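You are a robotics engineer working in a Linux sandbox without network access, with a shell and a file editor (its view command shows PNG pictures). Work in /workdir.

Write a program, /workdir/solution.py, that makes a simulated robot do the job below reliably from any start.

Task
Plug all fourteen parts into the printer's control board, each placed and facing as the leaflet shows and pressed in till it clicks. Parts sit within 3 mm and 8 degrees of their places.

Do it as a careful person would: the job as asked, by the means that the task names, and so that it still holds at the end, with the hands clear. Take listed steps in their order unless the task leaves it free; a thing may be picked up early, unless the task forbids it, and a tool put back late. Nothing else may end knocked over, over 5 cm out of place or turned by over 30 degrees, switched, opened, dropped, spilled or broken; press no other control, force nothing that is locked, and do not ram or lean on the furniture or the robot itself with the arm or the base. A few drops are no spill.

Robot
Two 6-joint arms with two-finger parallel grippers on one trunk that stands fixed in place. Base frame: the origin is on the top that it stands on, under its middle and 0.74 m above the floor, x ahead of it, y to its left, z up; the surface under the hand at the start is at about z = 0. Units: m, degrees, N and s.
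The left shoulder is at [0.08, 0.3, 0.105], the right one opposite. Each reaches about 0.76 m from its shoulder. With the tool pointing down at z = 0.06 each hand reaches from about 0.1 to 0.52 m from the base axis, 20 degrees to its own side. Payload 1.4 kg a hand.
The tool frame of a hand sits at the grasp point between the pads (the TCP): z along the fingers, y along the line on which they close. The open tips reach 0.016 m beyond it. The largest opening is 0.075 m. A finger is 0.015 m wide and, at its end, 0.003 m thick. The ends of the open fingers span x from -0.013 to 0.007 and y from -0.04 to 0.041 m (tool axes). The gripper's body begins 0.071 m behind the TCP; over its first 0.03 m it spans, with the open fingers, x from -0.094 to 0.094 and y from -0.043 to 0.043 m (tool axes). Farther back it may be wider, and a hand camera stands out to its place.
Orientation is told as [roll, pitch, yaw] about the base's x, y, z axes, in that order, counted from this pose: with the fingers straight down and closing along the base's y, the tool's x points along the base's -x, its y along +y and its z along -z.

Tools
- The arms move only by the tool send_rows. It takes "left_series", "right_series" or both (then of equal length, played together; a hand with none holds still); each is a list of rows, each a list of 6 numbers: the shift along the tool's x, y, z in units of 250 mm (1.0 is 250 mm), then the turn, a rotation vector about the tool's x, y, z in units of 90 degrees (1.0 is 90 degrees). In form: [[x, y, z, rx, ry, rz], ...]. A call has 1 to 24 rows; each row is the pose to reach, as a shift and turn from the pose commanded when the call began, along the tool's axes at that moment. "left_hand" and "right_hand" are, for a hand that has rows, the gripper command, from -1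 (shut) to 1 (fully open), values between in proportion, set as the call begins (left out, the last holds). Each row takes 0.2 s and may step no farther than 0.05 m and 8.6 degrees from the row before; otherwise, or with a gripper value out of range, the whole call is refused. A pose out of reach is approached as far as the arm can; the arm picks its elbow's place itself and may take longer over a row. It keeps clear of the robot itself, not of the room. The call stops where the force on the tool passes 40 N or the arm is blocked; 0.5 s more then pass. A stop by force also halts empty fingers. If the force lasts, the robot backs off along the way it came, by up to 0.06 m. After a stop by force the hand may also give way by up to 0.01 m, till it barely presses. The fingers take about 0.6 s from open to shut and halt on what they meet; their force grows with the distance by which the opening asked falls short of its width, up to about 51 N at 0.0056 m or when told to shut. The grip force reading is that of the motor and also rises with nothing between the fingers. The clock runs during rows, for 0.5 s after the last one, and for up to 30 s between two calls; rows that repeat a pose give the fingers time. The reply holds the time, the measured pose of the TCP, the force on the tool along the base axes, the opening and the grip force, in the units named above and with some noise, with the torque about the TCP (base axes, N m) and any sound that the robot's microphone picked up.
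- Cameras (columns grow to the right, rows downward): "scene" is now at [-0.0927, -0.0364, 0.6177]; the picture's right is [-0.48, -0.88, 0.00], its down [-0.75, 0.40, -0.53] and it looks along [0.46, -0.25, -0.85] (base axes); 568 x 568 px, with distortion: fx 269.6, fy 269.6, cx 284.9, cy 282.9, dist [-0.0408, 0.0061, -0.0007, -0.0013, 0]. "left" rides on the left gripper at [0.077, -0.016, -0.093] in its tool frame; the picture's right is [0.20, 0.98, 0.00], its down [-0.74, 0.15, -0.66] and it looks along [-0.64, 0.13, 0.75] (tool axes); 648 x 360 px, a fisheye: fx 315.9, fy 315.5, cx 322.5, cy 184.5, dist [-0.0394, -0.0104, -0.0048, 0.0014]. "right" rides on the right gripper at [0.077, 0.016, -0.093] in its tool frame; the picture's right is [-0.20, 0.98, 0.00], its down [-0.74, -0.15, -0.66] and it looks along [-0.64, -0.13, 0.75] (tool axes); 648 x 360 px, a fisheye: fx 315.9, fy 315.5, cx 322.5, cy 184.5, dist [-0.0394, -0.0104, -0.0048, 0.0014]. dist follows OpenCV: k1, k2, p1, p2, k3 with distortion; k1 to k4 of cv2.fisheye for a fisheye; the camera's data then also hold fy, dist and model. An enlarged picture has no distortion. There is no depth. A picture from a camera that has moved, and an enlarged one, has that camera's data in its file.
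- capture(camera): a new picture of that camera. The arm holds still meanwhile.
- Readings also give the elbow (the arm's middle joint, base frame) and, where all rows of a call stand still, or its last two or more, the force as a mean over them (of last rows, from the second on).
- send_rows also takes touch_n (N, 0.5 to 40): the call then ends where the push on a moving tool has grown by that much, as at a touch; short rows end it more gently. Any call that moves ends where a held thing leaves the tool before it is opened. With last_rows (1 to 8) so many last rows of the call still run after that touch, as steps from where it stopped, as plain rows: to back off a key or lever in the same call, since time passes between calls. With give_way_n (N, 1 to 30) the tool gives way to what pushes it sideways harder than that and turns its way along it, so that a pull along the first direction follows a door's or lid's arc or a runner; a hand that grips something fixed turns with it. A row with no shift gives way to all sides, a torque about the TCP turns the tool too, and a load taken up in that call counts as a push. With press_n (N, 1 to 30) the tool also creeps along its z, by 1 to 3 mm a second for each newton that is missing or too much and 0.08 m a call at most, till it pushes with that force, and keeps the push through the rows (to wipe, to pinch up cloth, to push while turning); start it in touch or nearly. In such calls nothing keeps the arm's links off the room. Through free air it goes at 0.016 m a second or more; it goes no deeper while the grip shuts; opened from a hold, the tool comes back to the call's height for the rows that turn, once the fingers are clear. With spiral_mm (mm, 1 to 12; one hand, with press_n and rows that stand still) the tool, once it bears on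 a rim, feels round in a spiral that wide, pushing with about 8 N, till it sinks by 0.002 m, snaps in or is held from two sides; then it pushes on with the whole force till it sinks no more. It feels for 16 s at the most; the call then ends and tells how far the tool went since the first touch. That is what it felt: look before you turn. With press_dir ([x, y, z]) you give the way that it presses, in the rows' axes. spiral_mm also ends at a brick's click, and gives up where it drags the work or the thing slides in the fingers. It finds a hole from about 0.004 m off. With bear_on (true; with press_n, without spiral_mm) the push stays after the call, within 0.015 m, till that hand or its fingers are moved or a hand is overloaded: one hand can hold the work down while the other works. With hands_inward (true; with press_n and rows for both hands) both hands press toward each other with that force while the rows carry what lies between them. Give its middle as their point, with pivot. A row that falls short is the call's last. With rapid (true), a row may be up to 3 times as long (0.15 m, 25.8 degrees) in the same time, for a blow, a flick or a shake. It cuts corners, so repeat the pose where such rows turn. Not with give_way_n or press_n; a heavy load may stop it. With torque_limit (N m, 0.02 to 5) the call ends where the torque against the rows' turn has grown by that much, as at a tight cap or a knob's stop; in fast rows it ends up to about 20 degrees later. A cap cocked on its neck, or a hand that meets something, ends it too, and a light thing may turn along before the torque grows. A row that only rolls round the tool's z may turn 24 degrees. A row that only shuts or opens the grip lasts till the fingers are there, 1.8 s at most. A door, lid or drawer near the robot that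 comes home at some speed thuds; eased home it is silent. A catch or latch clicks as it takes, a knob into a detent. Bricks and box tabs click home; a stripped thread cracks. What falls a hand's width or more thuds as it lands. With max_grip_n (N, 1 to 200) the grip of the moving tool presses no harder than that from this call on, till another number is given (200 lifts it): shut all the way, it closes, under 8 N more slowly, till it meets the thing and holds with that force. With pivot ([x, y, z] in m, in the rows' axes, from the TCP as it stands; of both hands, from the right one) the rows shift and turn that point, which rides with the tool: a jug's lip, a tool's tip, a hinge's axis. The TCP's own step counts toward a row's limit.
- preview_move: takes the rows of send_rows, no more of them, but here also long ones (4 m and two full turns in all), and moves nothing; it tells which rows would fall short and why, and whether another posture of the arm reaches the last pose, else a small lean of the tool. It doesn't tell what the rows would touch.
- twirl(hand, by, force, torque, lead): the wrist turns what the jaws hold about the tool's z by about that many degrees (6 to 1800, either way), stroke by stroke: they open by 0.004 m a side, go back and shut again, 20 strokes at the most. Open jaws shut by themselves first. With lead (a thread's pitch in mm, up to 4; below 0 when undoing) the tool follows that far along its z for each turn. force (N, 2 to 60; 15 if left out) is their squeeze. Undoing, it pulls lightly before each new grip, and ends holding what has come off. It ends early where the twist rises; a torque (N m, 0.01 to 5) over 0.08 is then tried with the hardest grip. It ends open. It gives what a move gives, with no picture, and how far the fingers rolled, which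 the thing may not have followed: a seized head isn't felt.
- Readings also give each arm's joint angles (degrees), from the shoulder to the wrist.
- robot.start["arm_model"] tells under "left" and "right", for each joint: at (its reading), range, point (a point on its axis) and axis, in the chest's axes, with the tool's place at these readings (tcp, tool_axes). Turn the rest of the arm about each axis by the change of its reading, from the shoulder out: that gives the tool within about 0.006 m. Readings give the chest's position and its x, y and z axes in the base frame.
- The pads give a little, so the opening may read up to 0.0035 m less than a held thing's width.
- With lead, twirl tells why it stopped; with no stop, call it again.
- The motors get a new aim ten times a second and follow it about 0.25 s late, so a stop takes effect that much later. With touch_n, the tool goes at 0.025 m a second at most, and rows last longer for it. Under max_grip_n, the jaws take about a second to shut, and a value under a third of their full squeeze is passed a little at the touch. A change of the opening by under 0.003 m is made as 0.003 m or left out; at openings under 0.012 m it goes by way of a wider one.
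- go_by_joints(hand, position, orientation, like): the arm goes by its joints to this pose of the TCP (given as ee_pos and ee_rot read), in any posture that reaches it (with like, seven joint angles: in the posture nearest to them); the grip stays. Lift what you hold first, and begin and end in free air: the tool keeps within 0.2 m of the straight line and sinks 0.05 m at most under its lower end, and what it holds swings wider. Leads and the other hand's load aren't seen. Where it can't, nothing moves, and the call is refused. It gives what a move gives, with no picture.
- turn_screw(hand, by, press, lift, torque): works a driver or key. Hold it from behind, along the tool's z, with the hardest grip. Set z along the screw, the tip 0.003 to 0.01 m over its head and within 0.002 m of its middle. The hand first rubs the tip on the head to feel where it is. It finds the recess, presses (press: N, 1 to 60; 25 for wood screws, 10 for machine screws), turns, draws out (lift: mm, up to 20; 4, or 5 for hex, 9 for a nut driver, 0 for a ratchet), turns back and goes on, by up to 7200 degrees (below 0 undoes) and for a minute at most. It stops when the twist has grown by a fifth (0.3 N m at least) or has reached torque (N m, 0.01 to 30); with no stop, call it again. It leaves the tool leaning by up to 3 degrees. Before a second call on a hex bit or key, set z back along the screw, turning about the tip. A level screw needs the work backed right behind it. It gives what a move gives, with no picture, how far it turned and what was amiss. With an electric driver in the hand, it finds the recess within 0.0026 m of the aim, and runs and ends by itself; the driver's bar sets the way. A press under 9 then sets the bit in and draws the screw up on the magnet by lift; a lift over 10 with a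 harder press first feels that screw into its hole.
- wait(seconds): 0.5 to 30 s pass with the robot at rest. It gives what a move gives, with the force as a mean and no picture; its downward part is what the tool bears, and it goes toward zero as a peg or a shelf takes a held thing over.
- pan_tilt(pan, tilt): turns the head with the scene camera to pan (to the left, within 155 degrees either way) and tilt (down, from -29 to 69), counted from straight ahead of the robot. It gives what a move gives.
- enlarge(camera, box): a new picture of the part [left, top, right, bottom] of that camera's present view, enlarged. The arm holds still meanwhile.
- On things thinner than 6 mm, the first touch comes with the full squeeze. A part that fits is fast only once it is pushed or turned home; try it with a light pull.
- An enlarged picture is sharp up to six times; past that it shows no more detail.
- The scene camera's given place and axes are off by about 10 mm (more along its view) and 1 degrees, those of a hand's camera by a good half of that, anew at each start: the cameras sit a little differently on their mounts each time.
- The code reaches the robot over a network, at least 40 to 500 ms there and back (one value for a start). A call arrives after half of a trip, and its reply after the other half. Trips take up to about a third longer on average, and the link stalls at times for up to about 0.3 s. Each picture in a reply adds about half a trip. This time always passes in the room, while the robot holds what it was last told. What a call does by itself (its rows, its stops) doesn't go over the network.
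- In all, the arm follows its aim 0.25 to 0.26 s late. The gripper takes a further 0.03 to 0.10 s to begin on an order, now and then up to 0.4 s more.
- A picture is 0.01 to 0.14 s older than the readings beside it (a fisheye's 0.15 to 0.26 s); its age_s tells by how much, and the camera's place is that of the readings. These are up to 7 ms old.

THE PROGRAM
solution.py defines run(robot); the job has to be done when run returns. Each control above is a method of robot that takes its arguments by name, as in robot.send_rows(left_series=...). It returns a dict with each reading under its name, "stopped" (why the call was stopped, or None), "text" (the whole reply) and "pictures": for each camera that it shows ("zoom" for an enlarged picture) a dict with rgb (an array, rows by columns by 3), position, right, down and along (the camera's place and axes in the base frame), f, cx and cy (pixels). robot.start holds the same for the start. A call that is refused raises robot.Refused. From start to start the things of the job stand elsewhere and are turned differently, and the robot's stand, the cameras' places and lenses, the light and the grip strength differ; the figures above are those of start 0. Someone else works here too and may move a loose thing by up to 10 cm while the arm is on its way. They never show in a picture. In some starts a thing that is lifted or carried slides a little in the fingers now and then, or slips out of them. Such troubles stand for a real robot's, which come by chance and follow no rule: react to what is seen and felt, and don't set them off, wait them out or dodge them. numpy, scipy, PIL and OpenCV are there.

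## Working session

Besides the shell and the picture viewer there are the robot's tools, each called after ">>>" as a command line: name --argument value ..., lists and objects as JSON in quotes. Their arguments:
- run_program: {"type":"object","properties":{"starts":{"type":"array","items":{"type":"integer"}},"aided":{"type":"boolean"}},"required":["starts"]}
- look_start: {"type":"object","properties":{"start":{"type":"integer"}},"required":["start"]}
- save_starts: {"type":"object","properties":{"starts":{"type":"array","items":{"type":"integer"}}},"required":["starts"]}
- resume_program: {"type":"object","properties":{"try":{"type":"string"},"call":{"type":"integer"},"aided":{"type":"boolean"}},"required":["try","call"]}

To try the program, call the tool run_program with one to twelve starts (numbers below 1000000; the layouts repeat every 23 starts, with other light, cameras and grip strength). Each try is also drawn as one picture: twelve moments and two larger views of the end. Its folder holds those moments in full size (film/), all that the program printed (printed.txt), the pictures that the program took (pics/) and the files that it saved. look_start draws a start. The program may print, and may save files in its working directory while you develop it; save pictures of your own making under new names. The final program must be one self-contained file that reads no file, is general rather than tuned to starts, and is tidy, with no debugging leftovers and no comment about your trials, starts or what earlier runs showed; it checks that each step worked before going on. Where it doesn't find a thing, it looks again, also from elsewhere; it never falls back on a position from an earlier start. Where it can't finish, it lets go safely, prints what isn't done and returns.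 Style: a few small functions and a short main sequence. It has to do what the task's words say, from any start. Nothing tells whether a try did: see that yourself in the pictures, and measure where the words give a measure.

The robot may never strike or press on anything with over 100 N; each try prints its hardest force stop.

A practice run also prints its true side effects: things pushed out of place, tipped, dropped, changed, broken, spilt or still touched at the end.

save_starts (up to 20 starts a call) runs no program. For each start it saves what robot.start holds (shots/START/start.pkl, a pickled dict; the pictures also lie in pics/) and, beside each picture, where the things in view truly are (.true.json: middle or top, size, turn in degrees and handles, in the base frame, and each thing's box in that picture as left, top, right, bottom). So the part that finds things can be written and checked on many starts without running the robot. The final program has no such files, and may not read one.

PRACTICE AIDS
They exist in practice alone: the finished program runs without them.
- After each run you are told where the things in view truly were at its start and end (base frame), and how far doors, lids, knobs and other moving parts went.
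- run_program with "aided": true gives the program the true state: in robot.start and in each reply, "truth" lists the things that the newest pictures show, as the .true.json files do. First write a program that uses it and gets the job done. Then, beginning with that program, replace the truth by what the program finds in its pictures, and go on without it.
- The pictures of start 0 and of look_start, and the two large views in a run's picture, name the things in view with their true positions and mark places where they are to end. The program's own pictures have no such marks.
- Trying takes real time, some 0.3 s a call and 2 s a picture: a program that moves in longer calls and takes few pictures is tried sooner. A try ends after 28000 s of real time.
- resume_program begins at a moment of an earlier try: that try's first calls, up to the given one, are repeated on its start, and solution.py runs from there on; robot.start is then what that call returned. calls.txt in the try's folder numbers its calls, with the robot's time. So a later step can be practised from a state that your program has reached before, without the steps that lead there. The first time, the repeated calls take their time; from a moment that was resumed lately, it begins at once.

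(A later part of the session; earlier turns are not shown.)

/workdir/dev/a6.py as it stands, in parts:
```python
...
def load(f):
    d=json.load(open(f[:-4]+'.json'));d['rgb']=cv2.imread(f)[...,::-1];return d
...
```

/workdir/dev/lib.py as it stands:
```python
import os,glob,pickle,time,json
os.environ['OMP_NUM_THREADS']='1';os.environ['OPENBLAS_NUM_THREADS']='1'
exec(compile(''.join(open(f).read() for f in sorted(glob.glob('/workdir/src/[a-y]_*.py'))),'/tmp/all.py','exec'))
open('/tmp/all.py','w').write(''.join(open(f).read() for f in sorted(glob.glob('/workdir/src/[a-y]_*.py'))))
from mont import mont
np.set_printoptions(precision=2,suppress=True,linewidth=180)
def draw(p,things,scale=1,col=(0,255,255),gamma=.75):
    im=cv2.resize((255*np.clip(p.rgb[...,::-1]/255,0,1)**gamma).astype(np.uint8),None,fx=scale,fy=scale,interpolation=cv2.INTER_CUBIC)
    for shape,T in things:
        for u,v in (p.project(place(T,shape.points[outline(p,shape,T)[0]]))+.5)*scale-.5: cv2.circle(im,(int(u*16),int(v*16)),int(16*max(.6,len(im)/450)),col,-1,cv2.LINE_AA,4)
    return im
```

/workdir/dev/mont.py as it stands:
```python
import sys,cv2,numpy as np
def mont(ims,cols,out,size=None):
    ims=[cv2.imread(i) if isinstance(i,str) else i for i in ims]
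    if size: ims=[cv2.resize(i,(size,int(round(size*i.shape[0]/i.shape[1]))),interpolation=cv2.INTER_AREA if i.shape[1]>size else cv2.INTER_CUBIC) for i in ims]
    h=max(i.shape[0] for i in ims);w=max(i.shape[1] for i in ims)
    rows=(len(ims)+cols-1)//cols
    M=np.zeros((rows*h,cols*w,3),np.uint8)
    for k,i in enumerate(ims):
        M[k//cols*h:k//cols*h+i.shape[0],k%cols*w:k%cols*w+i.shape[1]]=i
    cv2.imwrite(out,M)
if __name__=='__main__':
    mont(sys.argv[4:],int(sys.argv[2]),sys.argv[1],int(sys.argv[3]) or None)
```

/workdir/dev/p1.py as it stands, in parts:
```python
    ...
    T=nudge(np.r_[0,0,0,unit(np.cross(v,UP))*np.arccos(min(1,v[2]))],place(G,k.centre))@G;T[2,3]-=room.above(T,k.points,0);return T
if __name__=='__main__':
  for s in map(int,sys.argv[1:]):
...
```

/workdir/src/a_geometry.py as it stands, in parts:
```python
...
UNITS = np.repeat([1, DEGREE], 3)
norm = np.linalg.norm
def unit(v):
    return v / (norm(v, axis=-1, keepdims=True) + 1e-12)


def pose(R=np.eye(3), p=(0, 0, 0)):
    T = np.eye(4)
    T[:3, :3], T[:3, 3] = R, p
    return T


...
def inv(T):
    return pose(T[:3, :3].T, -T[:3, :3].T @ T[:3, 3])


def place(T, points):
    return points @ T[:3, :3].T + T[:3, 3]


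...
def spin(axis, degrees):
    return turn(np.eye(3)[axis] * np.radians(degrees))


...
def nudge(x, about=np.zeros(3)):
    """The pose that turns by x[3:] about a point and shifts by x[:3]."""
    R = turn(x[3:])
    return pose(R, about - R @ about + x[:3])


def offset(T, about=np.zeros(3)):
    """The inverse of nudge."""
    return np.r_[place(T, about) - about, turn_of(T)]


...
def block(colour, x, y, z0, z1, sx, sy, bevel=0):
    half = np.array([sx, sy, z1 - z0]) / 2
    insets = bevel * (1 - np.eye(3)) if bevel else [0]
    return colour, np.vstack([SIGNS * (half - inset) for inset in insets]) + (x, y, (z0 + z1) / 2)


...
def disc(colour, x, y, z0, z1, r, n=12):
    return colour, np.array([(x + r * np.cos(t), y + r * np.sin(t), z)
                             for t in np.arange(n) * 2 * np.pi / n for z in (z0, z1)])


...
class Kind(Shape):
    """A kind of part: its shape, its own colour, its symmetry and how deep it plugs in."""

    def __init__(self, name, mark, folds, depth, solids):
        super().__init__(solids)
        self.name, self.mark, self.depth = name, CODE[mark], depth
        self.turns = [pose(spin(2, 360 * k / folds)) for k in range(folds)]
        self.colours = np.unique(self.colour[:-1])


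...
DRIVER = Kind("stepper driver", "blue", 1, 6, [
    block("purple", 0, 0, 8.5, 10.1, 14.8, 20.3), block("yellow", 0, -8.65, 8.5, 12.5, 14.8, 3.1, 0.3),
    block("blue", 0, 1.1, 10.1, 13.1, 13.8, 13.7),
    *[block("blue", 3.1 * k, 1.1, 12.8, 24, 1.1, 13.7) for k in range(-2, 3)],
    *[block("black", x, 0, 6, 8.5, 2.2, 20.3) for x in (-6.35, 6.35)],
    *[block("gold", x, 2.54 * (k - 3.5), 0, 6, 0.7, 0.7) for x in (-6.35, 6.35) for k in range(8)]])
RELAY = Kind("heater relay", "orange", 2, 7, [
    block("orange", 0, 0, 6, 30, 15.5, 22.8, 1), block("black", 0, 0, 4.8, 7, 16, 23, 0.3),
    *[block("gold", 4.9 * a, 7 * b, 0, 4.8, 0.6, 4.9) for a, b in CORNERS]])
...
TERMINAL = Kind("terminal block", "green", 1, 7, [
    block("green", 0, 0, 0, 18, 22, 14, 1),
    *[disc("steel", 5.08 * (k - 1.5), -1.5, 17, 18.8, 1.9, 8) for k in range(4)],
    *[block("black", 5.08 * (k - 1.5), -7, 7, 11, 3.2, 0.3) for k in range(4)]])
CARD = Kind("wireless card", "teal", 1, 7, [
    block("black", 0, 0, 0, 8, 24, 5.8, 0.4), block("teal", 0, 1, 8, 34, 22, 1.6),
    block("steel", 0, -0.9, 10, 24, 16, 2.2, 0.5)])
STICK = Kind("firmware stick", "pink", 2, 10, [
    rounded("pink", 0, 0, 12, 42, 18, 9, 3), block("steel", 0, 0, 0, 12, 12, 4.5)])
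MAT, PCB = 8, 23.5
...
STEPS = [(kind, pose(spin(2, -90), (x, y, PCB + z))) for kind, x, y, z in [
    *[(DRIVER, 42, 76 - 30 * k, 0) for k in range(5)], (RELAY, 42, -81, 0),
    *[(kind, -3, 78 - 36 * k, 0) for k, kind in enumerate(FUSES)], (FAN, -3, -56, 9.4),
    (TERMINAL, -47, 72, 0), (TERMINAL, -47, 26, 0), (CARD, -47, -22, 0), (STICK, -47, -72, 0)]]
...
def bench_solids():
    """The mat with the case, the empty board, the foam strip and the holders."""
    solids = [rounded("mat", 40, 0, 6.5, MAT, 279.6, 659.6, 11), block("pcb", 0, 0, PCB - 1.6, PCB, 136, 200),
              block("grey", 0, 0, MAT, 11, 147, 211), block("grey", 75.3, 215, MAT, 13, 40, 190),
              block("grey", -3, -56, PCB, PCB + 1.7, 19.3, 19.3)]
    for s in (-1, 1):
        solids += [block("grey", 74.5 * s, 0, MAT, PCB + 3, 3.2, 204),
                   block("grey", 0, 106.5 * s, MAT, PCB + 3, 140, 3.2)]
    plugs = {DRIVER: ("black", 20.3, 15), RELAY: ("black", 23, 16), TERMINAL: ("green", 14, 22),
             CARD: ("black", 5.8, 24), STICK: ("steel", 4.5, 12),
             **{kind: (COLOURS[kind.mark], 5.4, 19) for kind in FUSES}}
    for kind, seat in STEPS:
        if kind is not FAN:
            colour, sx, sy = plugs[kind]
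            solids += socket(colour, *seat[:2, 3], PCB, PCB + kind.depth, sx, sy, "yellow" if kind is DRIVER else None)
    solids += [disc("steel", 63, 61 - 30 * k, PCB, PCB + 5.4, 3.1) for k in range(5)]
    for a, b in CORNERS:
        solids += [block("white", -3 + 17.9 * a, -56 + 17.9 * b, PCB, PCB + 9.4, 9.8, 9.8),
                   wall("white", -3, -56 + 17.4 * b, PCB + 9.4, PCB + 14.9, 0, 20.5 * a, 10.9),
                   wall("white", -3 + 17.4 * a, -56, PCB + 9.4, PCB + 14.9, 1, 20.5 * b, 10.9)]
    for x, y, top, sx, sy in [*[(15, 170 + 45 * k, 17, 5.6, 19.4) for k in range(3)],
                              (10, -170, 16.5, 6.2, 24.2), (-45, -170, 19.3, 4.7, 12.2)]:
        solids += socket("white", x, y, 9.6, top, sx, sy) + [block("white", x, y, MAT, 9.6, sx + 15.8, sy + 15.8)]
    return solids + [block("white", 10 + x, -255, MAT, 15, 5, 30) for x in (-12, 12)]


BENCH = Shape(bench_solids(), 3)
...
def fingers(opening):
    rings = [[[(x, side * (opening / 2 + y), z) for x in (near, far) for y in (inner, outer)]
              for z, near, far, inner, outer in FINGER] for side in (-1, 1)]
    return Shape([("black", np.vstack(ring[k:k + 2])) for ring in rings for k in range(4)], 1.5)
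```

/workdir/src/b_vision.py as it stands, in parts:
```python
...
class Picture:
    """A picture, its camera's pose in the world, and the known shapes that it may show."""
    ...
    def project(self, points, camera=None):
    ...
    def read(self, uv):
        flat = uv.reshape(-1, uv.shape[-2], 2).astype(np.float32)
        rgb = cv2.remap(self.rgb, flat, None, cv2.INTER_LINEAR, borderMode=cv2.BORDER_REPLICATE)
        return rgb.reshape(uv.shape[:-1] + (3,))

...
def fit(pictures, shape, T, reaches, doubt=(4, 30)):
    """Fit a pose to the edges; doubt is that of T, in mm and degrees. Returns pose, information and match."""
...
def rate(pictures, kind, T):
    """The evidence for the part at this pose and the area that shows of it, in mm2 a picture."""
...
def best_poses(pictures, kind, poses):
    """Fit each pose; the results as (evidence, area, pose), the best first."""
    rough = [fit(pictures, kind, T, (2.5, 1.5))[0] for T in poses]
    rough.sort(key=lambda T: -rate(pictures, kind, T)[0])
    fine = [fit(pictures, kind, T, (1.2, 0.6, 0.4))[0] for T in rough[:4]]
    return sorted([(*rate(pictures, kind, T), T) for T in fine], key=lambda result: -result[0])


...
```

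View /tmp/m1.png

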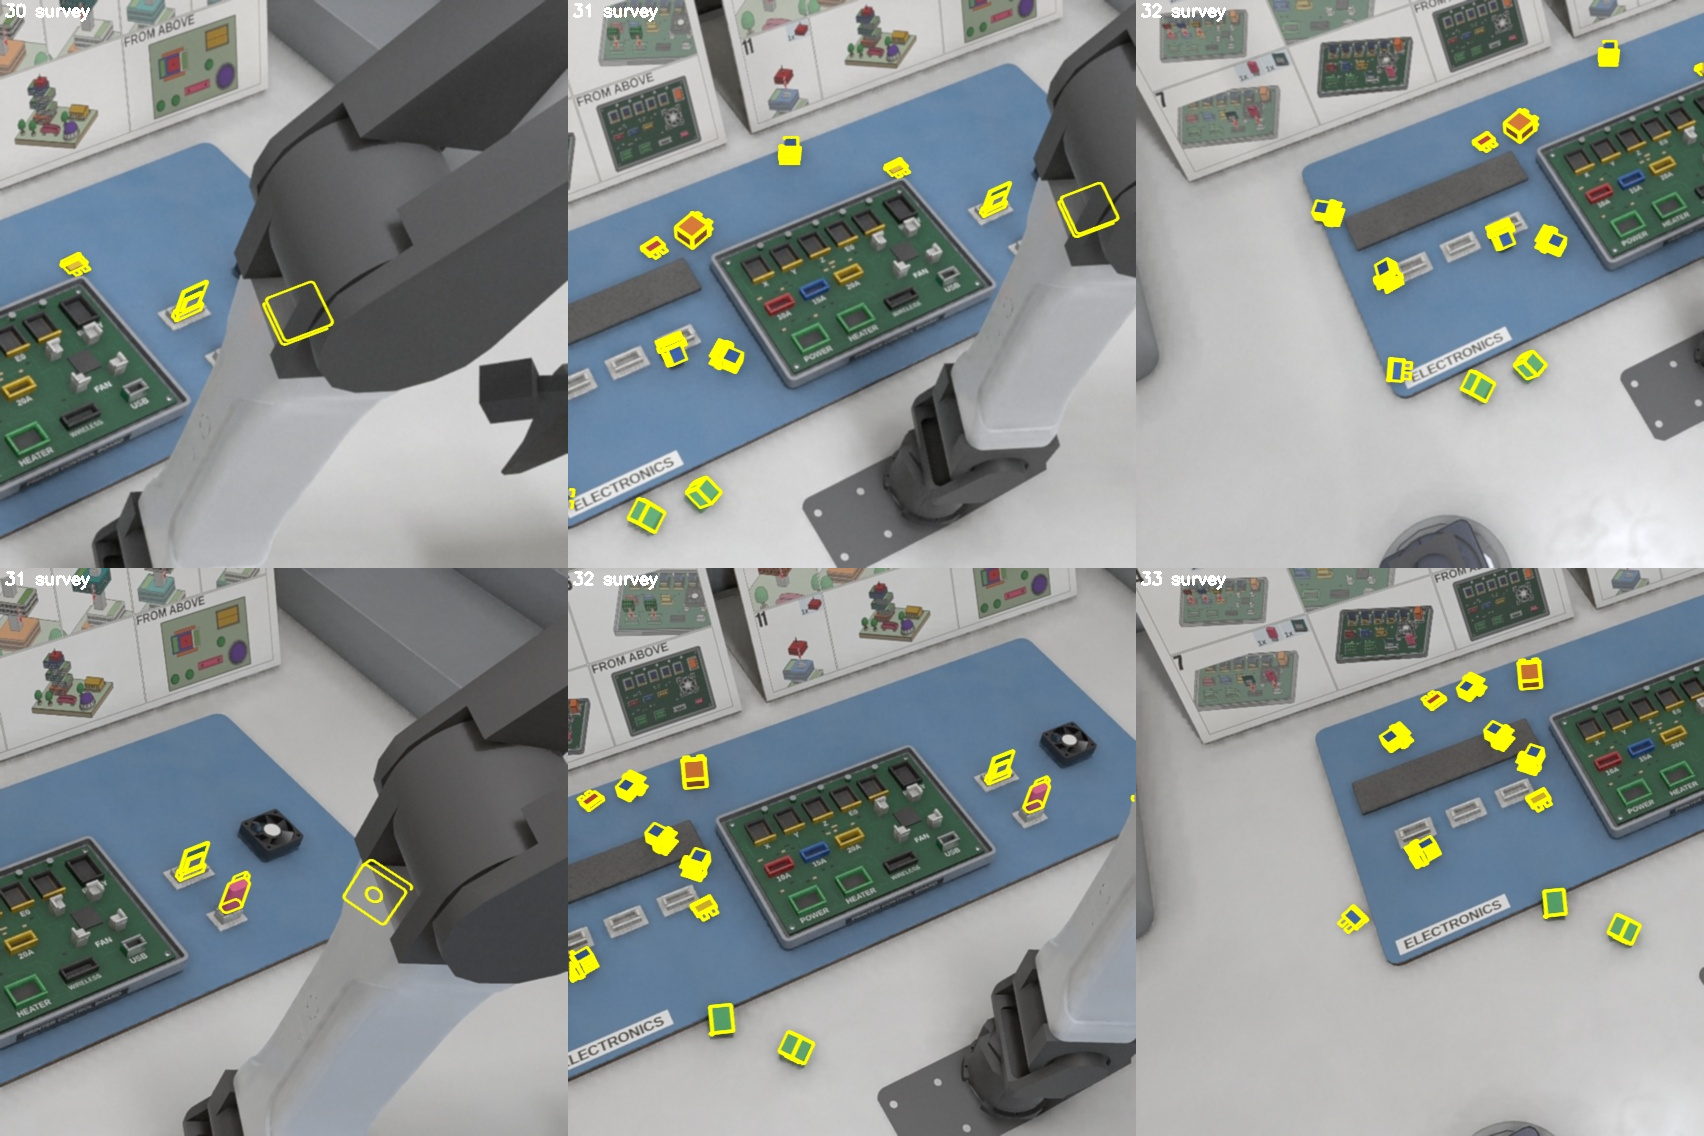

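View /tmp/m2.png

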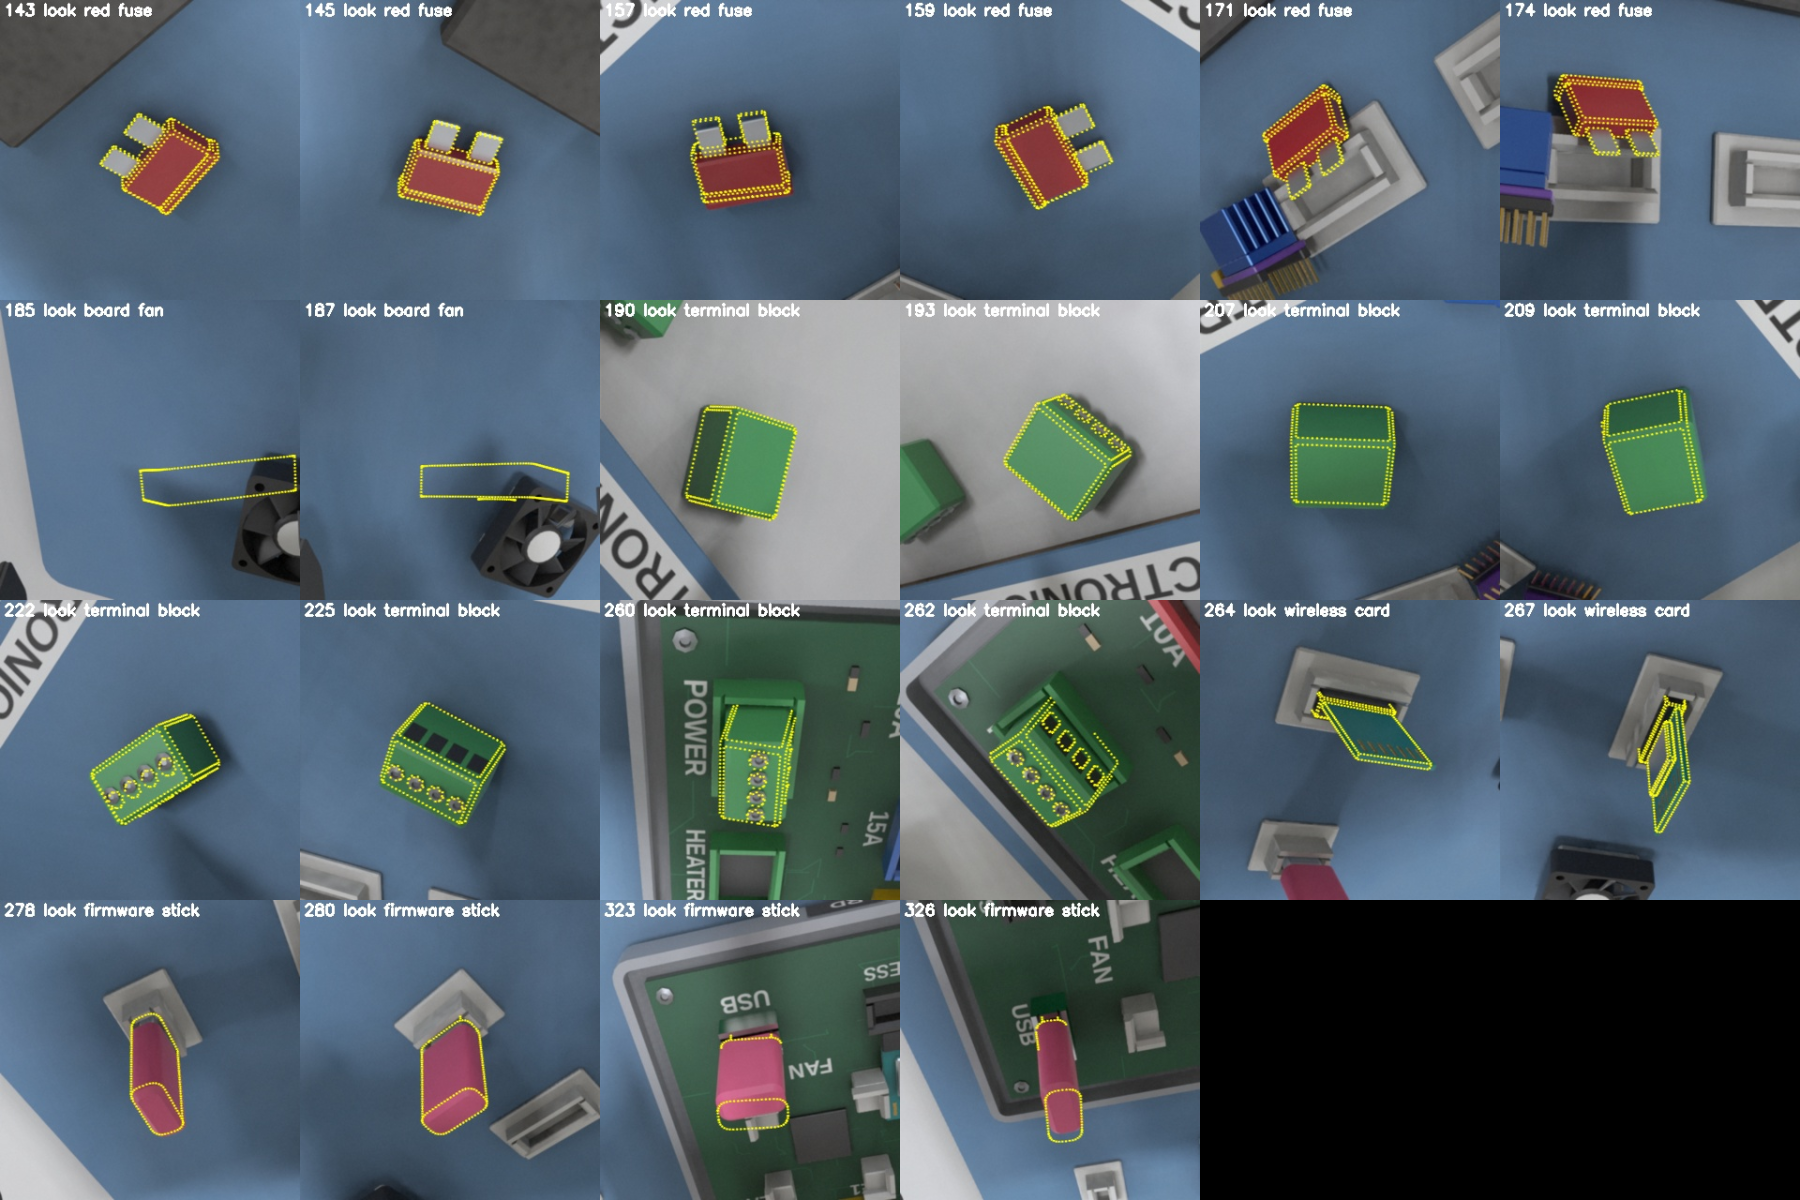

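```bash
cd /workdir; head -20 runs/015_start0/calls.txt | cut -c1-200; ls runs/015_start0/pics/*.png | wc -l; grep -c -E "capture|enlarge" runs/015_start0/calls.txt; ls runs/015_start0/pics/ | tail -8; tail -3 runs/015_start0/calls.txt | cut -c1-200; cat runs/015_start0/pics/$(ls runs/015_start0/pics | tail -2 | head -1); cat dev/pl.py; cat dev/fitparts.py
```

```text
1 0.2 s capture
2 5.5 s send_rows
3 5.7 s capture
4 10.8 s send_rows
5 11.1 s capture
6 16.3 s send_rows
7 16.5 s capture
8 22.8 s send_rows
9 24.4 s send_rows
10 24.6 s capture
11 30.4 s send_rows
12 30.7 s capture
13 35.7 s send_rows
14 35.9 s capture
15 41.7 s send_rows
16 41.9 s capture
17 48.5 s send_rows
18 53.6 s send_rows
19 53.9 s capture
20 59.9 s send_rows
63
60
344_zoom.json
344_zoom.png
355_zoom.json
355_zoom.png
374_zoom.json
374_zoom.png
377_zoom.json
377_zoom.png
325 997.3 s send_rows
326 997.6 s enlarge
327 1002.0 s send_rows
{"position": [0.2303, -0.3216, 0.1843], "right": [0.9706, -0.2355, 0.049], "down": [-0.1834, -0.5926, 0.7844], "along": [-0.1556, -0.7704, -0.6183], "f": 1285.8, "cx": 345.1, "cy": 645.5, "age_s": 0.197}import numpy as np,cv2
def plot(series,size=(520,230),title='',xs=None):
    W,H=size;im=np.full((H,W,3),255,np.uint8);lo=min(np.min(s) for s in series);hi=max(np.max(s) for s in series)+1e-9
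    cols=[(200,0,0),(0,0,220),(0,150,0),(0,140,200),(150,0,150),(0,0,0)]
    y=lambda v:(H-8-(np.asarray(v)-lo)/(hi-lo)*(H-26))
    if lo<0<hi: cv2.line(im,(0,int(y(0))),(W,int(y(0))),(190,190,190))
    for s,c in zip(series,cols):
        x=np.linspace(5,W-5,len(s));P=np.stack([x,y(s)],1).astype(np.int32);cv2.polylines(im,[P],False,c,1,cv2.LINE_AA)
    cv2.putText(im,f'{title} {lo:.2f}..{hi:.2f}',(4,13),0,.45,(0,0,0));cv2.rectangle(im,(0,0),(W-1,H-1),(0,0,0));return im
from parts0 import *
from mont import mont
np.set_printoptions(precision=2,suppress=True,linewidth=170)
L=[e for e in pickle.load(open('../runs/008_start0/log.pkl','rb')) if not isinstance(e['tag'],tuple)][1::2];C=pickle.load(open('c008b.pkl','rb'))['C']
tg=dict(driver=(234,-209,16),driver2=(426,-382,16),relay=(376,-247,16),fuse=(376,-205,11),term=(137,-86,7),card=(268,-520,27),stick=(213,-520,31),fan=(268,-605,20))
def fg(e):
    im=cv2.GaussianBlur(e['rgb'].astype(np.float32),(0,0),2);l=np.log(im+6);ab=np.stack([l[...,0]-l[...,1]-.055,l[...,2]-l[...,1]+.105],-1)
    return (np.linalg.norm(ab,axis=-1)>.15)&(np.linalg.norm(ab-[-.28,.24],axis=-1)>.15)
out={};ims=[]
t1=pickle.load(open('t1.pkl','rb'));L0=pickle.load(open('../runs/008_start0/log.pkl','rb'));C0=pickle.load(open('c008.pkl','rb'))
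for n,c in tg.items():
    k=n.rstrip('2');m=part(k);V=[(e,cc) for e,cc in zip(L,C) if e['tag']==n]
    if k in('card','stick','fan'): R=rotv([0,0,-np.pi/2])
    elif k in('driver','relay'):
        i=[i for i in t1 if L0[i]['tag']==n][1];R=(C0[i]@t1[i])[:3,:3]
    else:
        best=[]
        for s in(1,-1):
          for a in range(0,360,5):
            R=rotv([0,0,np.radians(a)])@rotv([s*np.pi/2,0,0]);W=pose(R,c-R@m.centre);sc=0
            for e,cc in V:
                if 'fg' not in e: e['fg']=fg(e)[::16,::16].ravel()*2.-1
                uv=np.stack(np.meshgrid(np.arange(0,648,16),np.arange(0,648,16)),-1).reshape(-1,2);I=inv(W)@cc
                kk=m.cast(I[:3,3],rays(e,uv)@I[:3,:3].T)[0];sc+=(e['fg']*np.where(m.colour[kk]=='steel',-1,1))[kk>=0].sum()
            best.append((sc,s,a,R))
        best.sort(key=lambda b:-b[0]);print([b[:3] for b in best[:8]]);R=[b for b in best if b[1]==1][0][3]
    W=pose(R,c-R@m.centre);par=dict(PAR[k]);fr=add6(par,'w');cams=[]
    for i in range(len(V)): cams+=add6(par,f'c{i}_')
    mk=lambda p:MAKE[k](p)
    views=[(e,mk,lambda p,i=i,cc=cc:inv(cc)@pose(p=[p[f'c{i}_{j}'] for j in range(3)])@W@six(p,'w',m.centre)) for i,(e,cc) in enumerate(V)]
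    cams=[x for x in cams if x[-1] in '012'];pr=lambda x:300 if x in cams else .02 if x in fr else 5
    def sil(p,T,m,reach):
        r=find_edges(p,T,m,reach);ok=(r[4]!=r[5])&(r[4]!='gold')&(r[5]!='gold');return [a[ok] for a in r]
    par=bundle2(views,par,fr,[30,30,20,20,12],finder=sil,prior=pr,verbose=False)
    par=bundle2(views,par,fr+cams,[20,12,12,8,8,5,5],finder=sil,prior=pr,verbose=False)
    print(n,end=' ');par=bundle2(views,par,fr+cams+[x for x in PAR[k]],[6,5,5,4,4,3,3,3,2,2,2],prior=pr,hide=lambda x:x in cams+fr,step=.7)
    W2=W@six(par,'w',m.centre);print('   ',app(W2,m.centre),W2[:3,:3].T.ravel(),np.std([par[x] for x in cams]).round(2))
    mm=Model(mk(par),.7);out[n]=(par,[(e,v[2](par)) for v,(e,cc) in zip(views,V)])
    ims+=[draw(v[0],v[2](par),mm,1)[60:590,60:590] for v in views[1:6]]
    for e,cc in V: e.pop('img',0);e.pop('fg',0)
pickle.dump(out,open('parts.pkl','wb'))
mont(ims,8,'/tmp/a.png',250)
```

```bash
cd /workdir/dev && cat > runlog.py <<'E'
from lib import *
KINDS=list(dict.fromkeys(k for k,_ in STEPS))
class Run:
    def __init__(s,name):
        s.dir=glob.glob(f'/workdir/runs/{name}*')[0] if '_' not in name else f'/workdir/runs/{name}'
        s.log=pickle.load(open(s.dir+'/log.pkl','rb'))
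        calls=[int(l.split()[0]) for l in open(s.dir+'/calls.txt') if l.split()[-1] in('capture','enlarge')]
        files=sorted((f for f in glob.glob(s.dir+'/pics/*.png') if not os.path.basename(f).startswith('000_')),key=lambda f:int(os.path.basename(f).split('_')[0]))
        s.files=dict(zip(calls[len(calls)-len(files):],files))
    def data(s,call):
        f=s.files[call];d=json.load(open(f[:-3]+'json'));d['rgb']=cv2.imread(f)[...,::-1];return d
    def pic(s,e):
        things=[(KINDS[k] if k>=0 else BENCH if k==-1 else fingers(round(e['opening'])),T) for k,T in e['things']]
        p=Picture(s.data(e['call']),e['gains'],e['camera'],things);p.call=e['call'];return p
    def entries(s,what,kind=None):
        return [dict(e,pictures=[s.pic(p) for p in e['pictures']]) for e in s.log if e['what']==what and (kind is None or KINDS[e['kind']] is kind)]
def crop(im,p,c,r):
    u,v=p.project(c);h=int(r*p.f[0]/norm(c-p.camera[:3,3]));s=len(im)/p.size[0];return cv2.getRectSubPix(im,(int(2*h*s),)*2,(float(u*s),float(v*s)))
E
cat > w1.py <<'E'
from runlog import *
ims=[]
for r in ('015_start0','015_start2'):
    R=Run(r)
    for k in (TERMINAL,CARD):
        for e in R.entries('look',k):
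            for p in e['pictures']:
                if p.call in (222,225,260,262,264,267,233,235,258,261,206,209): ims.append(crop(draw(p,[],2),p,place(e['T'],k.centre),k.radius*1.15))
mont(ims,5,'/tmp/m1.png',380)
E
python3 w1.py
```

```text
(no output)
```

View /tmp/m1.png

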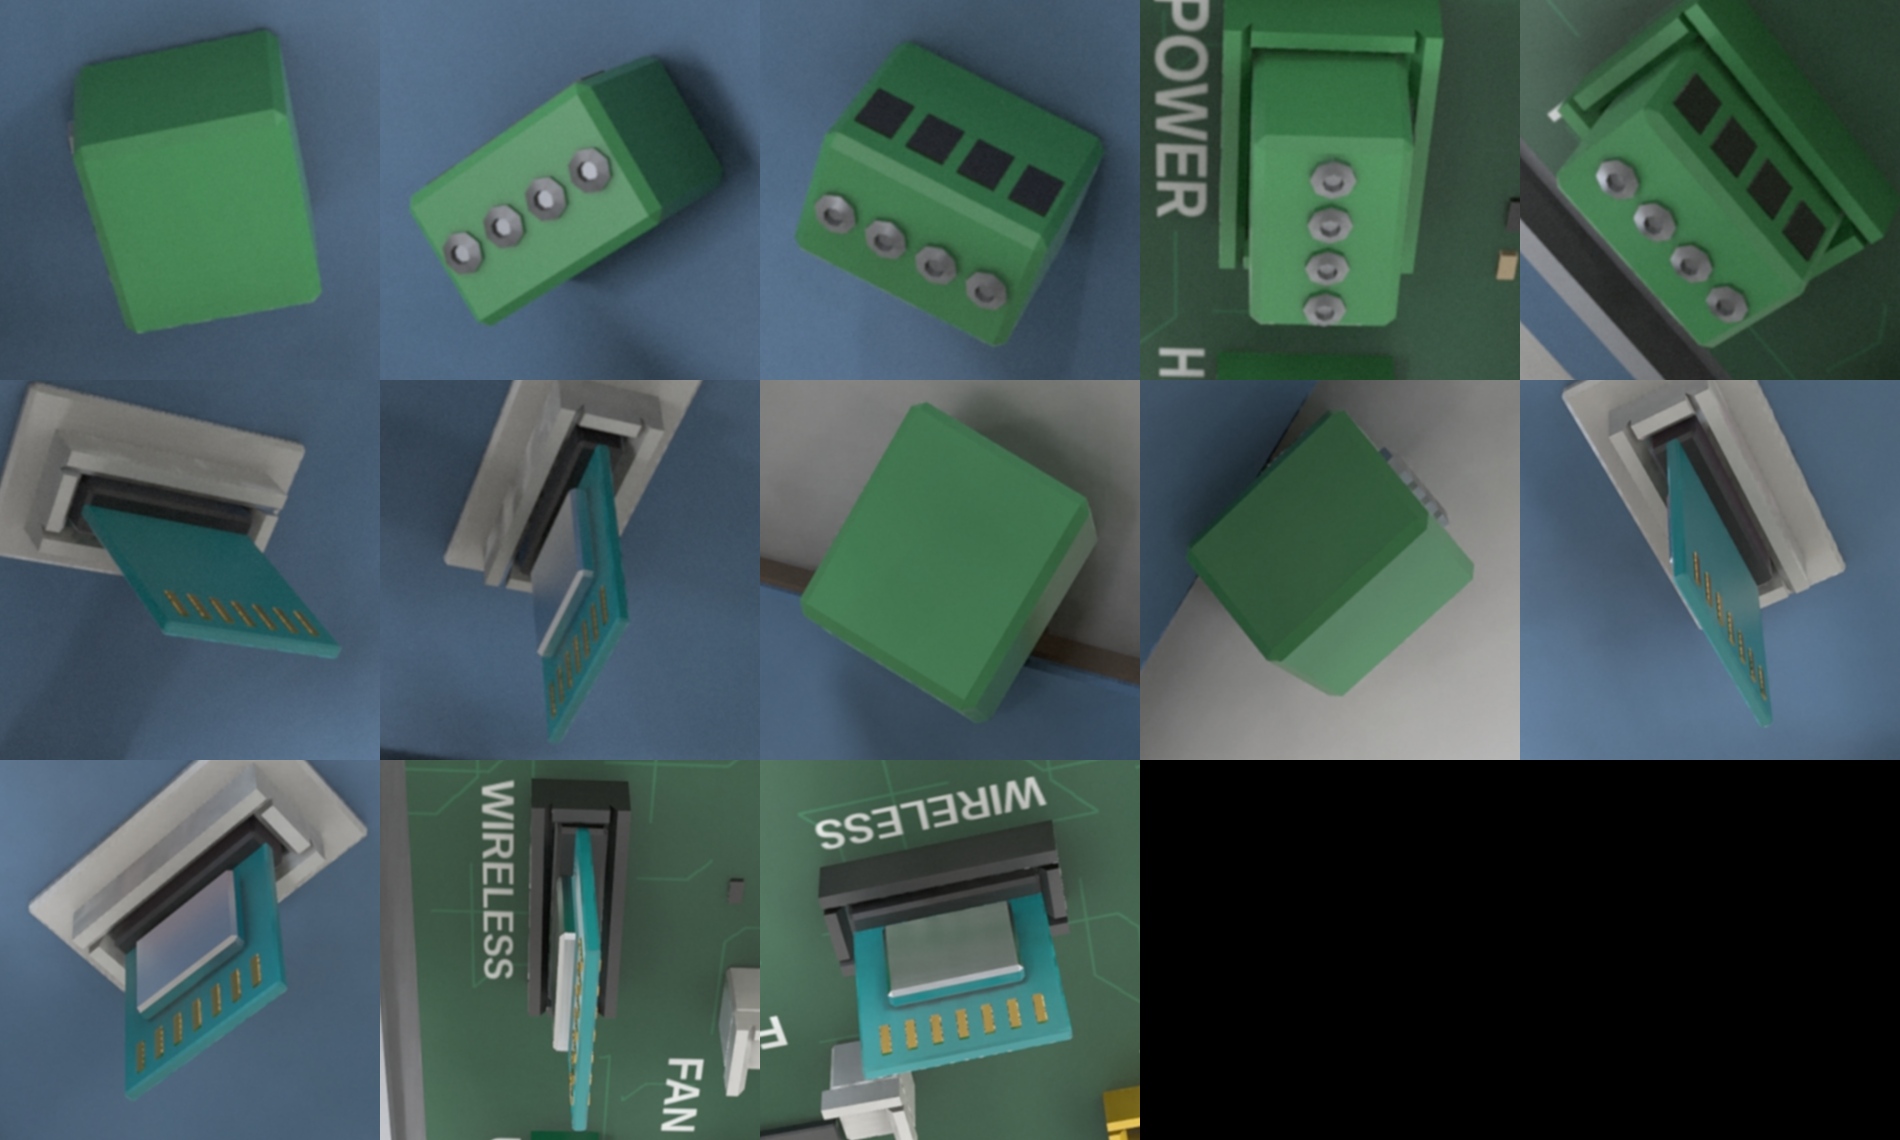

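```bash
cd /workdir/dev && cat > w2.py <<'E'
from runlog import *
def face(p,T,axis,level,half=(15,15),c=(0,0),s=14):
    o=[a for a in range(3) if a!=axis];u=np.arange(-half[0],half[0],1/s)+c[0];v=np.arange(half[1],-half[1],-1/s)+c[1]
    P=np.zeros((len(v),len(u),3));P[...,o[0]]=u;P[...,o[1]]=v[:,None];P[...,axis]=level
    im=(255*np.clip(p.read(p.project(place(T,P)))[...,::-1]/255,0,1)**.7).astype(np.uint8).copy()
    for a in range(-50,50):
        for b in range(-50,50):
            x,y=int((a-c[0]+half[0])*s),int((half[1]+c[1]-b)*s);cv2.circle(im,(x,y),2 if a%5==0 and b%5==0 else 0,(0,0,255) if a==0 or b==0 else (0,255,255),-1)
    cv2.putText(im,f'{p.call} {"xyz"[axis]}={level}',(3,14),0,.5,(255,255,255));return im
if __name__=='__main__':
    ims=[];R=Run('015_start0')
    for e in R.entries('look',TERMINAL)[2:]:
        K=Kind('t','green',1,7,[block("green", 0, 0, 0, 18, 22, 14, 1)])
        for p in e['pictures']:
            T=e['T'] if p.call<230 else STEPS[10][1]@pose(spin(2,180))
            if p.call<230: T=T@pose(spin(2,180))
            T=fit([p],K,T,(2,1,.6,.4),(1,5))[0];print(offset(inv(e['T'])@T,K.centre)/UNITS)
            ims+=[face(p,T,2,18.8),face(p,T,1,-7,c=(0,9))]
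    R=Run('015_start2')
    for e in R.entries('look',CARD):
        for p in e['pictures']:
            T=fit([p],CARD,e['T'],(1,.6,.4),(1,2))[0]
            ims+=[face(p,T,1,0.2,c=(0,19)),face(p,T,1,-3,c=(0,19))]
    mont(ims,4,'/tmp/m1.png',420)
E
python3 w2.py
```

```text
[ -0.37  -0.     0.58  -1.16  -2.13 179.79]
[   0.07   -0.1     0.32   -1.14    6.24 -179.24]
[-0.21  0.77 -0.88 15.92  0.92 -2.58]
[-0.27  1.51 -0.9  13.17 -0.1  -0.14]
```

View /tmp/m1.png

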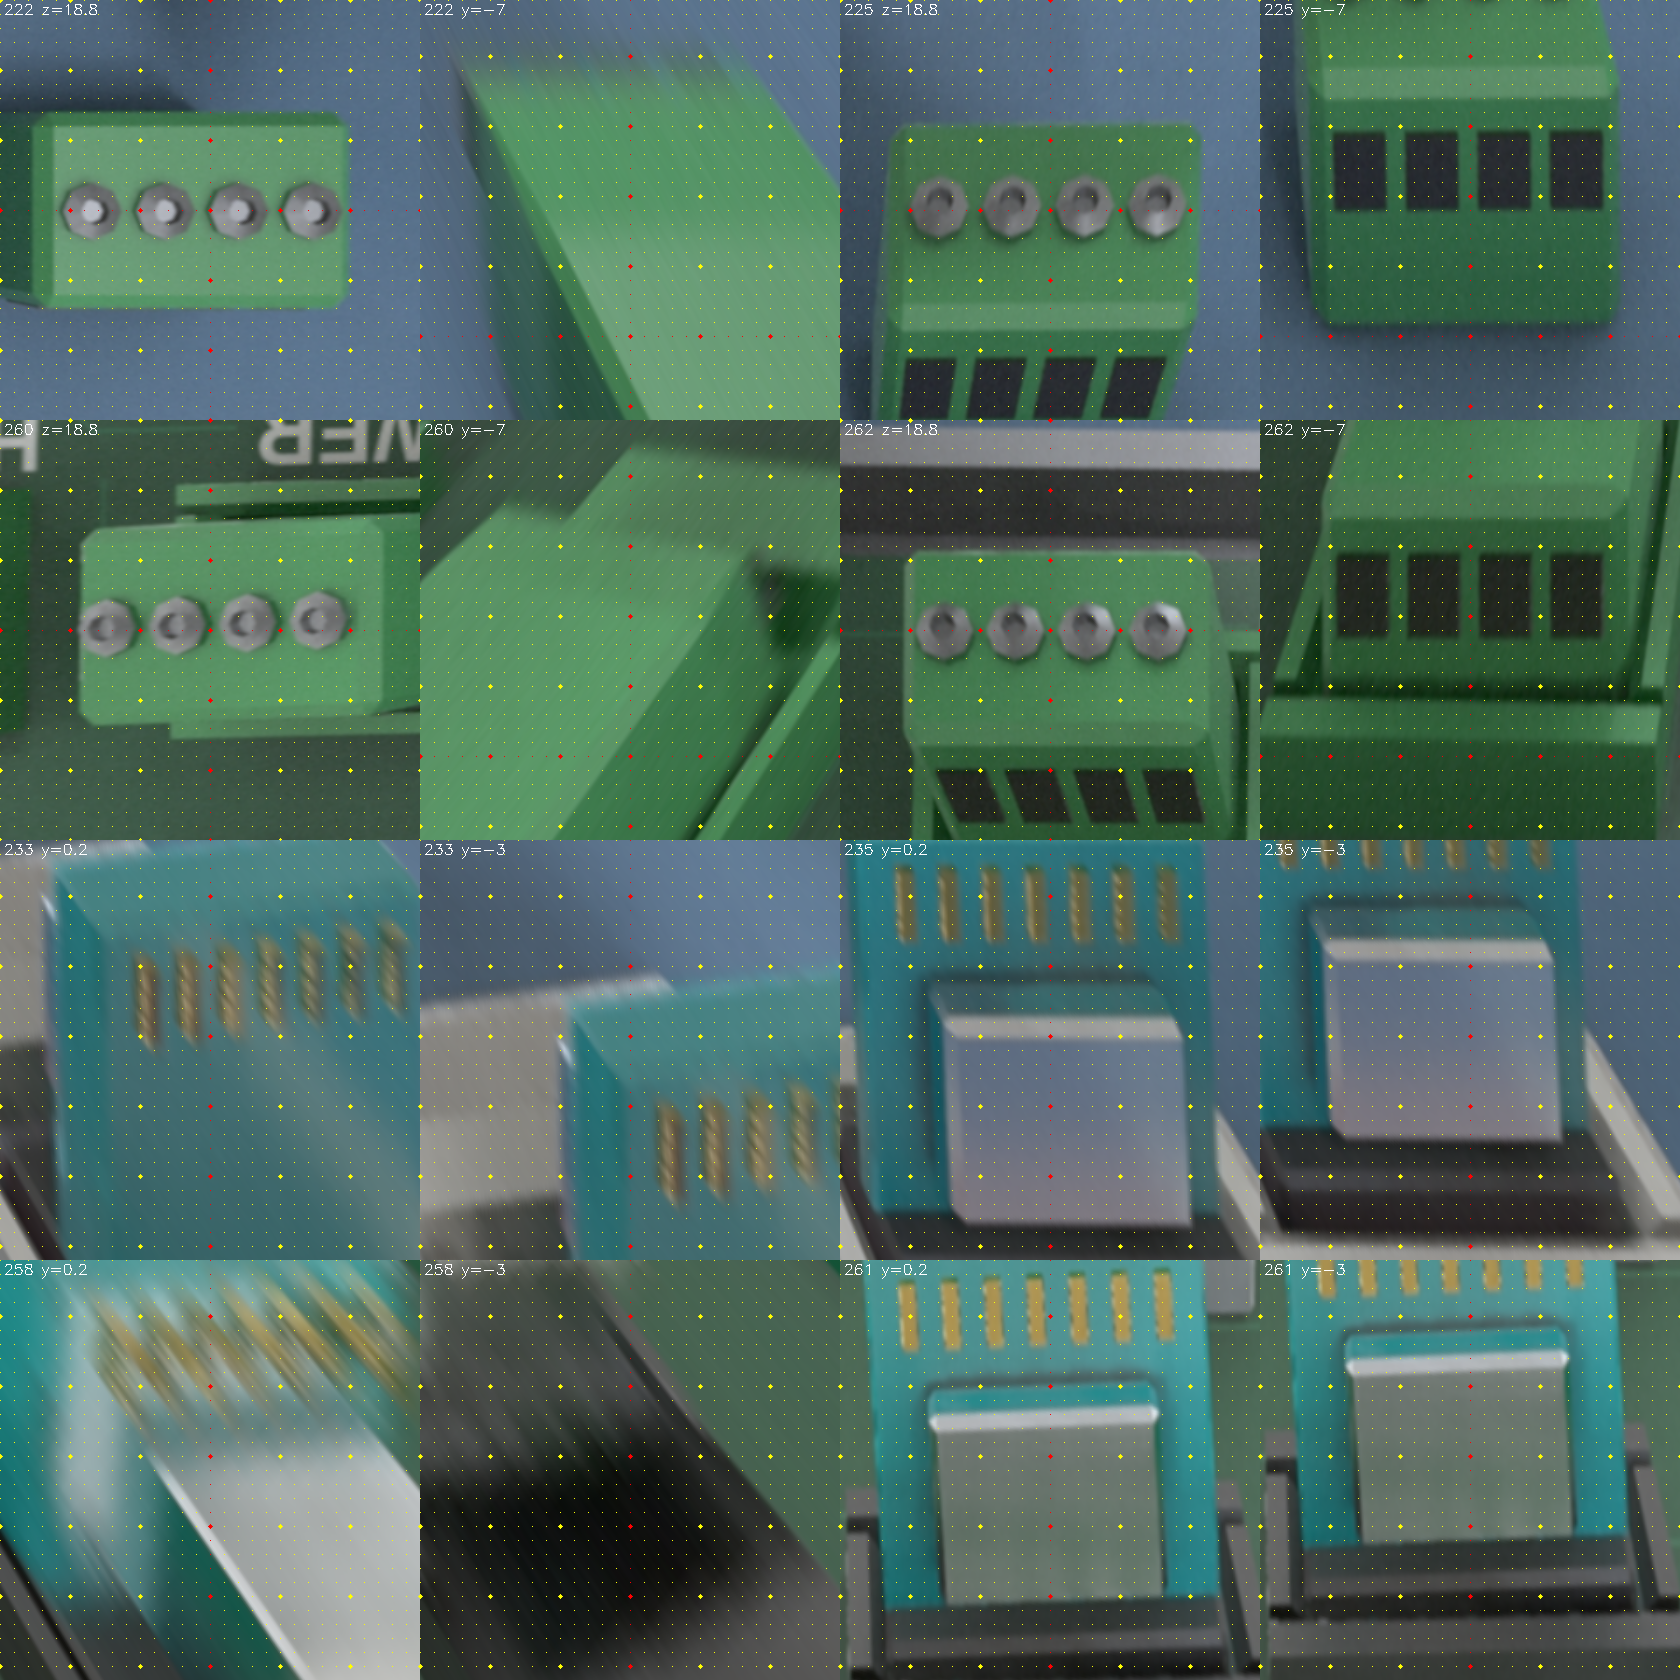

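```bash
cd /workdir && python3 - <<'E'
import re
def sub(f,a,b):
    s=open(f).read();assert s.count(a)==1,(f,a,s.count(a));open(f,'w').write(s.replace(a,b))
A='src/a_geometry.py'
sub(A,'''    *[disc("steel", 5.08 * (k - 1.5), -1.5, 17, 18.8, 1.9, 8) for k in range(4)],
    *[block("black", 5.08 * (k - 1.5), -7, 7, 11, 3.2, 0.3) for k in range(4)]])''','''    *[disc("steel", 5.15 * (k - 1.5), 0, 17, 18.6, 2, 8) for k in range(4)],
    *[block("black", 5.15 * (k - 1.5), -7, 9, 14.6, 3.8, 0.3) for k in range(4)]])''')
sub(A,'''    block("black", 0, 0, 0, 8, 24, 5.8, 0.4), block("teal", 0, 1, 8, 34, 22, 1.6),
    block("steel", 0, -0.9, 10, 24, 16, 2.2, 0.5)])''','''    block("black", 0, 0, 0, 8, 24, 5.8, 0.4), block("teal", 0, 0, 8, 34, 24, 1.6),
    block("steel", 0, -1.7, 10.5, 24.5, 16, 2.2, 0.5)], [[(-12, -3, 0), (12, 3, 34)]])''')
sub(A,'''    """A kind of part: its shape, its own colour, its symmetry and how deep it plugs in."""

    def __init__(self, name, mark, folds, depth, solids):
        super().__init__(solids)
''','''    """A kind of part: its own colour, its symmetry, how deep it plugs in, its shape and what the fingers feel."""

    def __init__(self, name, mark, folds, depth, solids, body=None):
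        super().__init__(solids)
        self.body = np.array(body or self.bounds)
''')
sub(A,'block("grey", 75.3, 215, MAT, 13, 40, 190)','block("grey", 75.3, 219, MAT, 13, 40, 180)')
E
cd dev && cat > w3.py <<'E'
from runlog import *
ims=[]
for r in ('015_start0','015_start2'):
    R=Run(r)
    for k in (TERMINAL,CARD,RELAY,STICK,DRIVER):
        for e in R.entries('look',k):
            P=e['pictures'];c=np.array([0,0,9.]) if k is TERMINAL else k.centre
            b=best_poses(P,k,[e['T']@nudge(np.r_[0,0,0,v],c) for v in [(0,0,0),(0,0,np.pi)][:1+(k is TERMINAL)]]);T=b[0][2]
            fl=[round(rate(P,k,T@nudge(np.r_[0,0,0,v*np.pi],c))[0]) for v in np.eye(3)]
            one=[offset(fit([p],k,T,(1,.6,.4),(6,10))[0]@inv(T),place(T,k.centre))[:3]@unit(place(T,k.centre)-p.camera[:3,3]) for p in P]
            print(r,P[1].call,k.name,round(b[0][0]),fl,'per %.1f'%(b[0][0]/b[0][1]),place(T,k.centre),T[2,:3],'depth bias',np.array(one))
            if k in(TERMINAL,CARD): ims+=[crop(draw(p,[(k,T)],1.5),p,place(T,k.centre),k.radius*1.15) for p in P]
mont(ims,6,'/tmp/m1.png',300)
E
python3 w3.py
```

```text
015_start0 193 terminal block 1042 [739, 1020, 763] per 2.1 [-120.72  265.06    8.53] [-0.03  1.    0.05] depth bias [-0.48  0.43]
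015_start0 209 terminal block 1294 [1001, 1266, 1039] per 2.7 [-46.75 279.02  15.59] [ 0.03  1.   -0.01] depth bias [-2.1 -1.9]
015_start0 225 terminal block 750 [544, 472, 680] per 1.7 [-42.89 258.72  19.4 ] [-0.    0.01  1.  ] depth bias [-1.69 -1.46]
015_start0 262 terminal block 608 [417, 386, 547] per 1.5 [-46.05  71.98  33.89] [ 0.   -0.01  1.  ] depth bias [-2.86 -0.07]
015_start0 267 wireless card 550 [-352, -199, 402] per 1.5 [  10.76 -169.68   27.16] [-0.01  0.01  1.  ] depth bias [ 0.36 -1.54]
015_start0 99 heater relay 1941 [626, 626, 1941] per 2.5 [119.06 103.88  16.43] [-1.    0.01  0.07] depth bias [-3.28 -4.29]
015_start0 115 heater relay 1843 [280, 280, 1843] per 2.7 [-41.53 291.06  23.96] [0.   0.01 1.  ] depth bias [-4.02 -2.99]
015_start0 141 heater relay 1653 [298, 298, 1653] per 2.7 [ 42.75 -81.36  38.54] [0.01 0.02 1.  ] depth bias [-4.67 -3.37]
015_start0 280 firmware stick 1083 [590, 590, 1083] per 2.5 [ -44.52 -170.38   30.38] [0.02 0.01 1.  ] depth bias [1.91 0.49]
015_start0 326 firmware stick 847 [475, 475, 847] per 2.1 [-45.58 -72.16  43.67] [-0.    0.01  1.  ] depth bias [-1.11 -1.56]
015_start0 38 stepper driver 797 [-528, -438, 557] per 1.8 [-24.05 142.39  15.16] [ 1.  0. -0.] depth bias [-0.22  0.07]
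015_start0 52 stepper driver 1047 [-463, -385, 717] per 2.2 [-45.19 279.54  17.08] [ 1.   -0.02 -0.01] depth bias [ 1.28 -0.07]
015_start0 69 stepper driver 747 [-341, -248, 407] per 2.0 [-64.91 259.45  21.2 ] [ 0.   -0.01  1.  ] depth bias [-0.46  0.5 ]
015_start0 95 stepper driver 717 [-390, -266, 368] per 1.8 [42.63 76.41 35.42] [-0.01 -0.03  1.  ] depth bias [-2.22 -0.1 ]
015_start2 209 terminal block 937 [742, 937, 738] per 2.3 [-109.04  181.95   12.36] [-0.58  0.82  0.  ] depth bias [ 0.59 -3.91]
015_start2 223 terminal block 1235 [956, 1221, 981] per 2.5 [-44.18 159.17  14.99] [-0.01  1.   -0.04] depth bias [-0.58  0.87]
015_start2 235 wireless card 482 [-428, -265, 307] per 1.3 [  11.68 -170.64   25.94] [ 0. -0.  1.] depth bias [-1.4  -1.15]
015_start2 261 wireless card 320 [-461, -244, 74] per 0.9 [-46.01 -20.72  37.99] [ 0.06 -0.06  1.  ] depth bias [-1.74 -0.6 ]
015_start2 97 heater relay 1983 [683, 683, 1983] per 2.6 [148.19  98.54  15.96] [-1.    0.01 -0.02] depth bias [-3.76 -4.47]
015_start2 114 heater relay 1662 [79, 79, 1662] per 2.7 [-46.99 182.89  22.27] [-0.  0.  1.] depth bias [-3.46 -2.94]
015_start2 141 heater relay 1677 [296, 296, 1677] per 2.6 [ 43.09 -79.6   39.55] [-0.01 -0.06  1.  ] depth bias [-3.85 -4.02]
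015_start2 266 firmware stick 1054 [538, 538, 1054] per 2.4 [ -43.01 -170.2    29.96] [0.02 0.05 1.  ] depth bias [-0.11 -0.85]
015_start2 292 firmware stick -706 [-840, -840, -706] per -2.3 [-43.68 -59.57  60.07] [ 0.38 -0.33 -0.86] depth bias [-0.42 -0.  ]
015_start2 39 stepper driver 913 [-509, -417, 640] per 1.9 [157.56 163.11  15.48] [ 1.   -0.01  0.02] depth bias [0.68 0.31]
015_start2 56 stepper driver 826 [-300, -241, 450] per 2.1 [-44.89 182.69  18.91] [-0.   -0.03  1.  ] depth bias [0.31 0.3 ]
```

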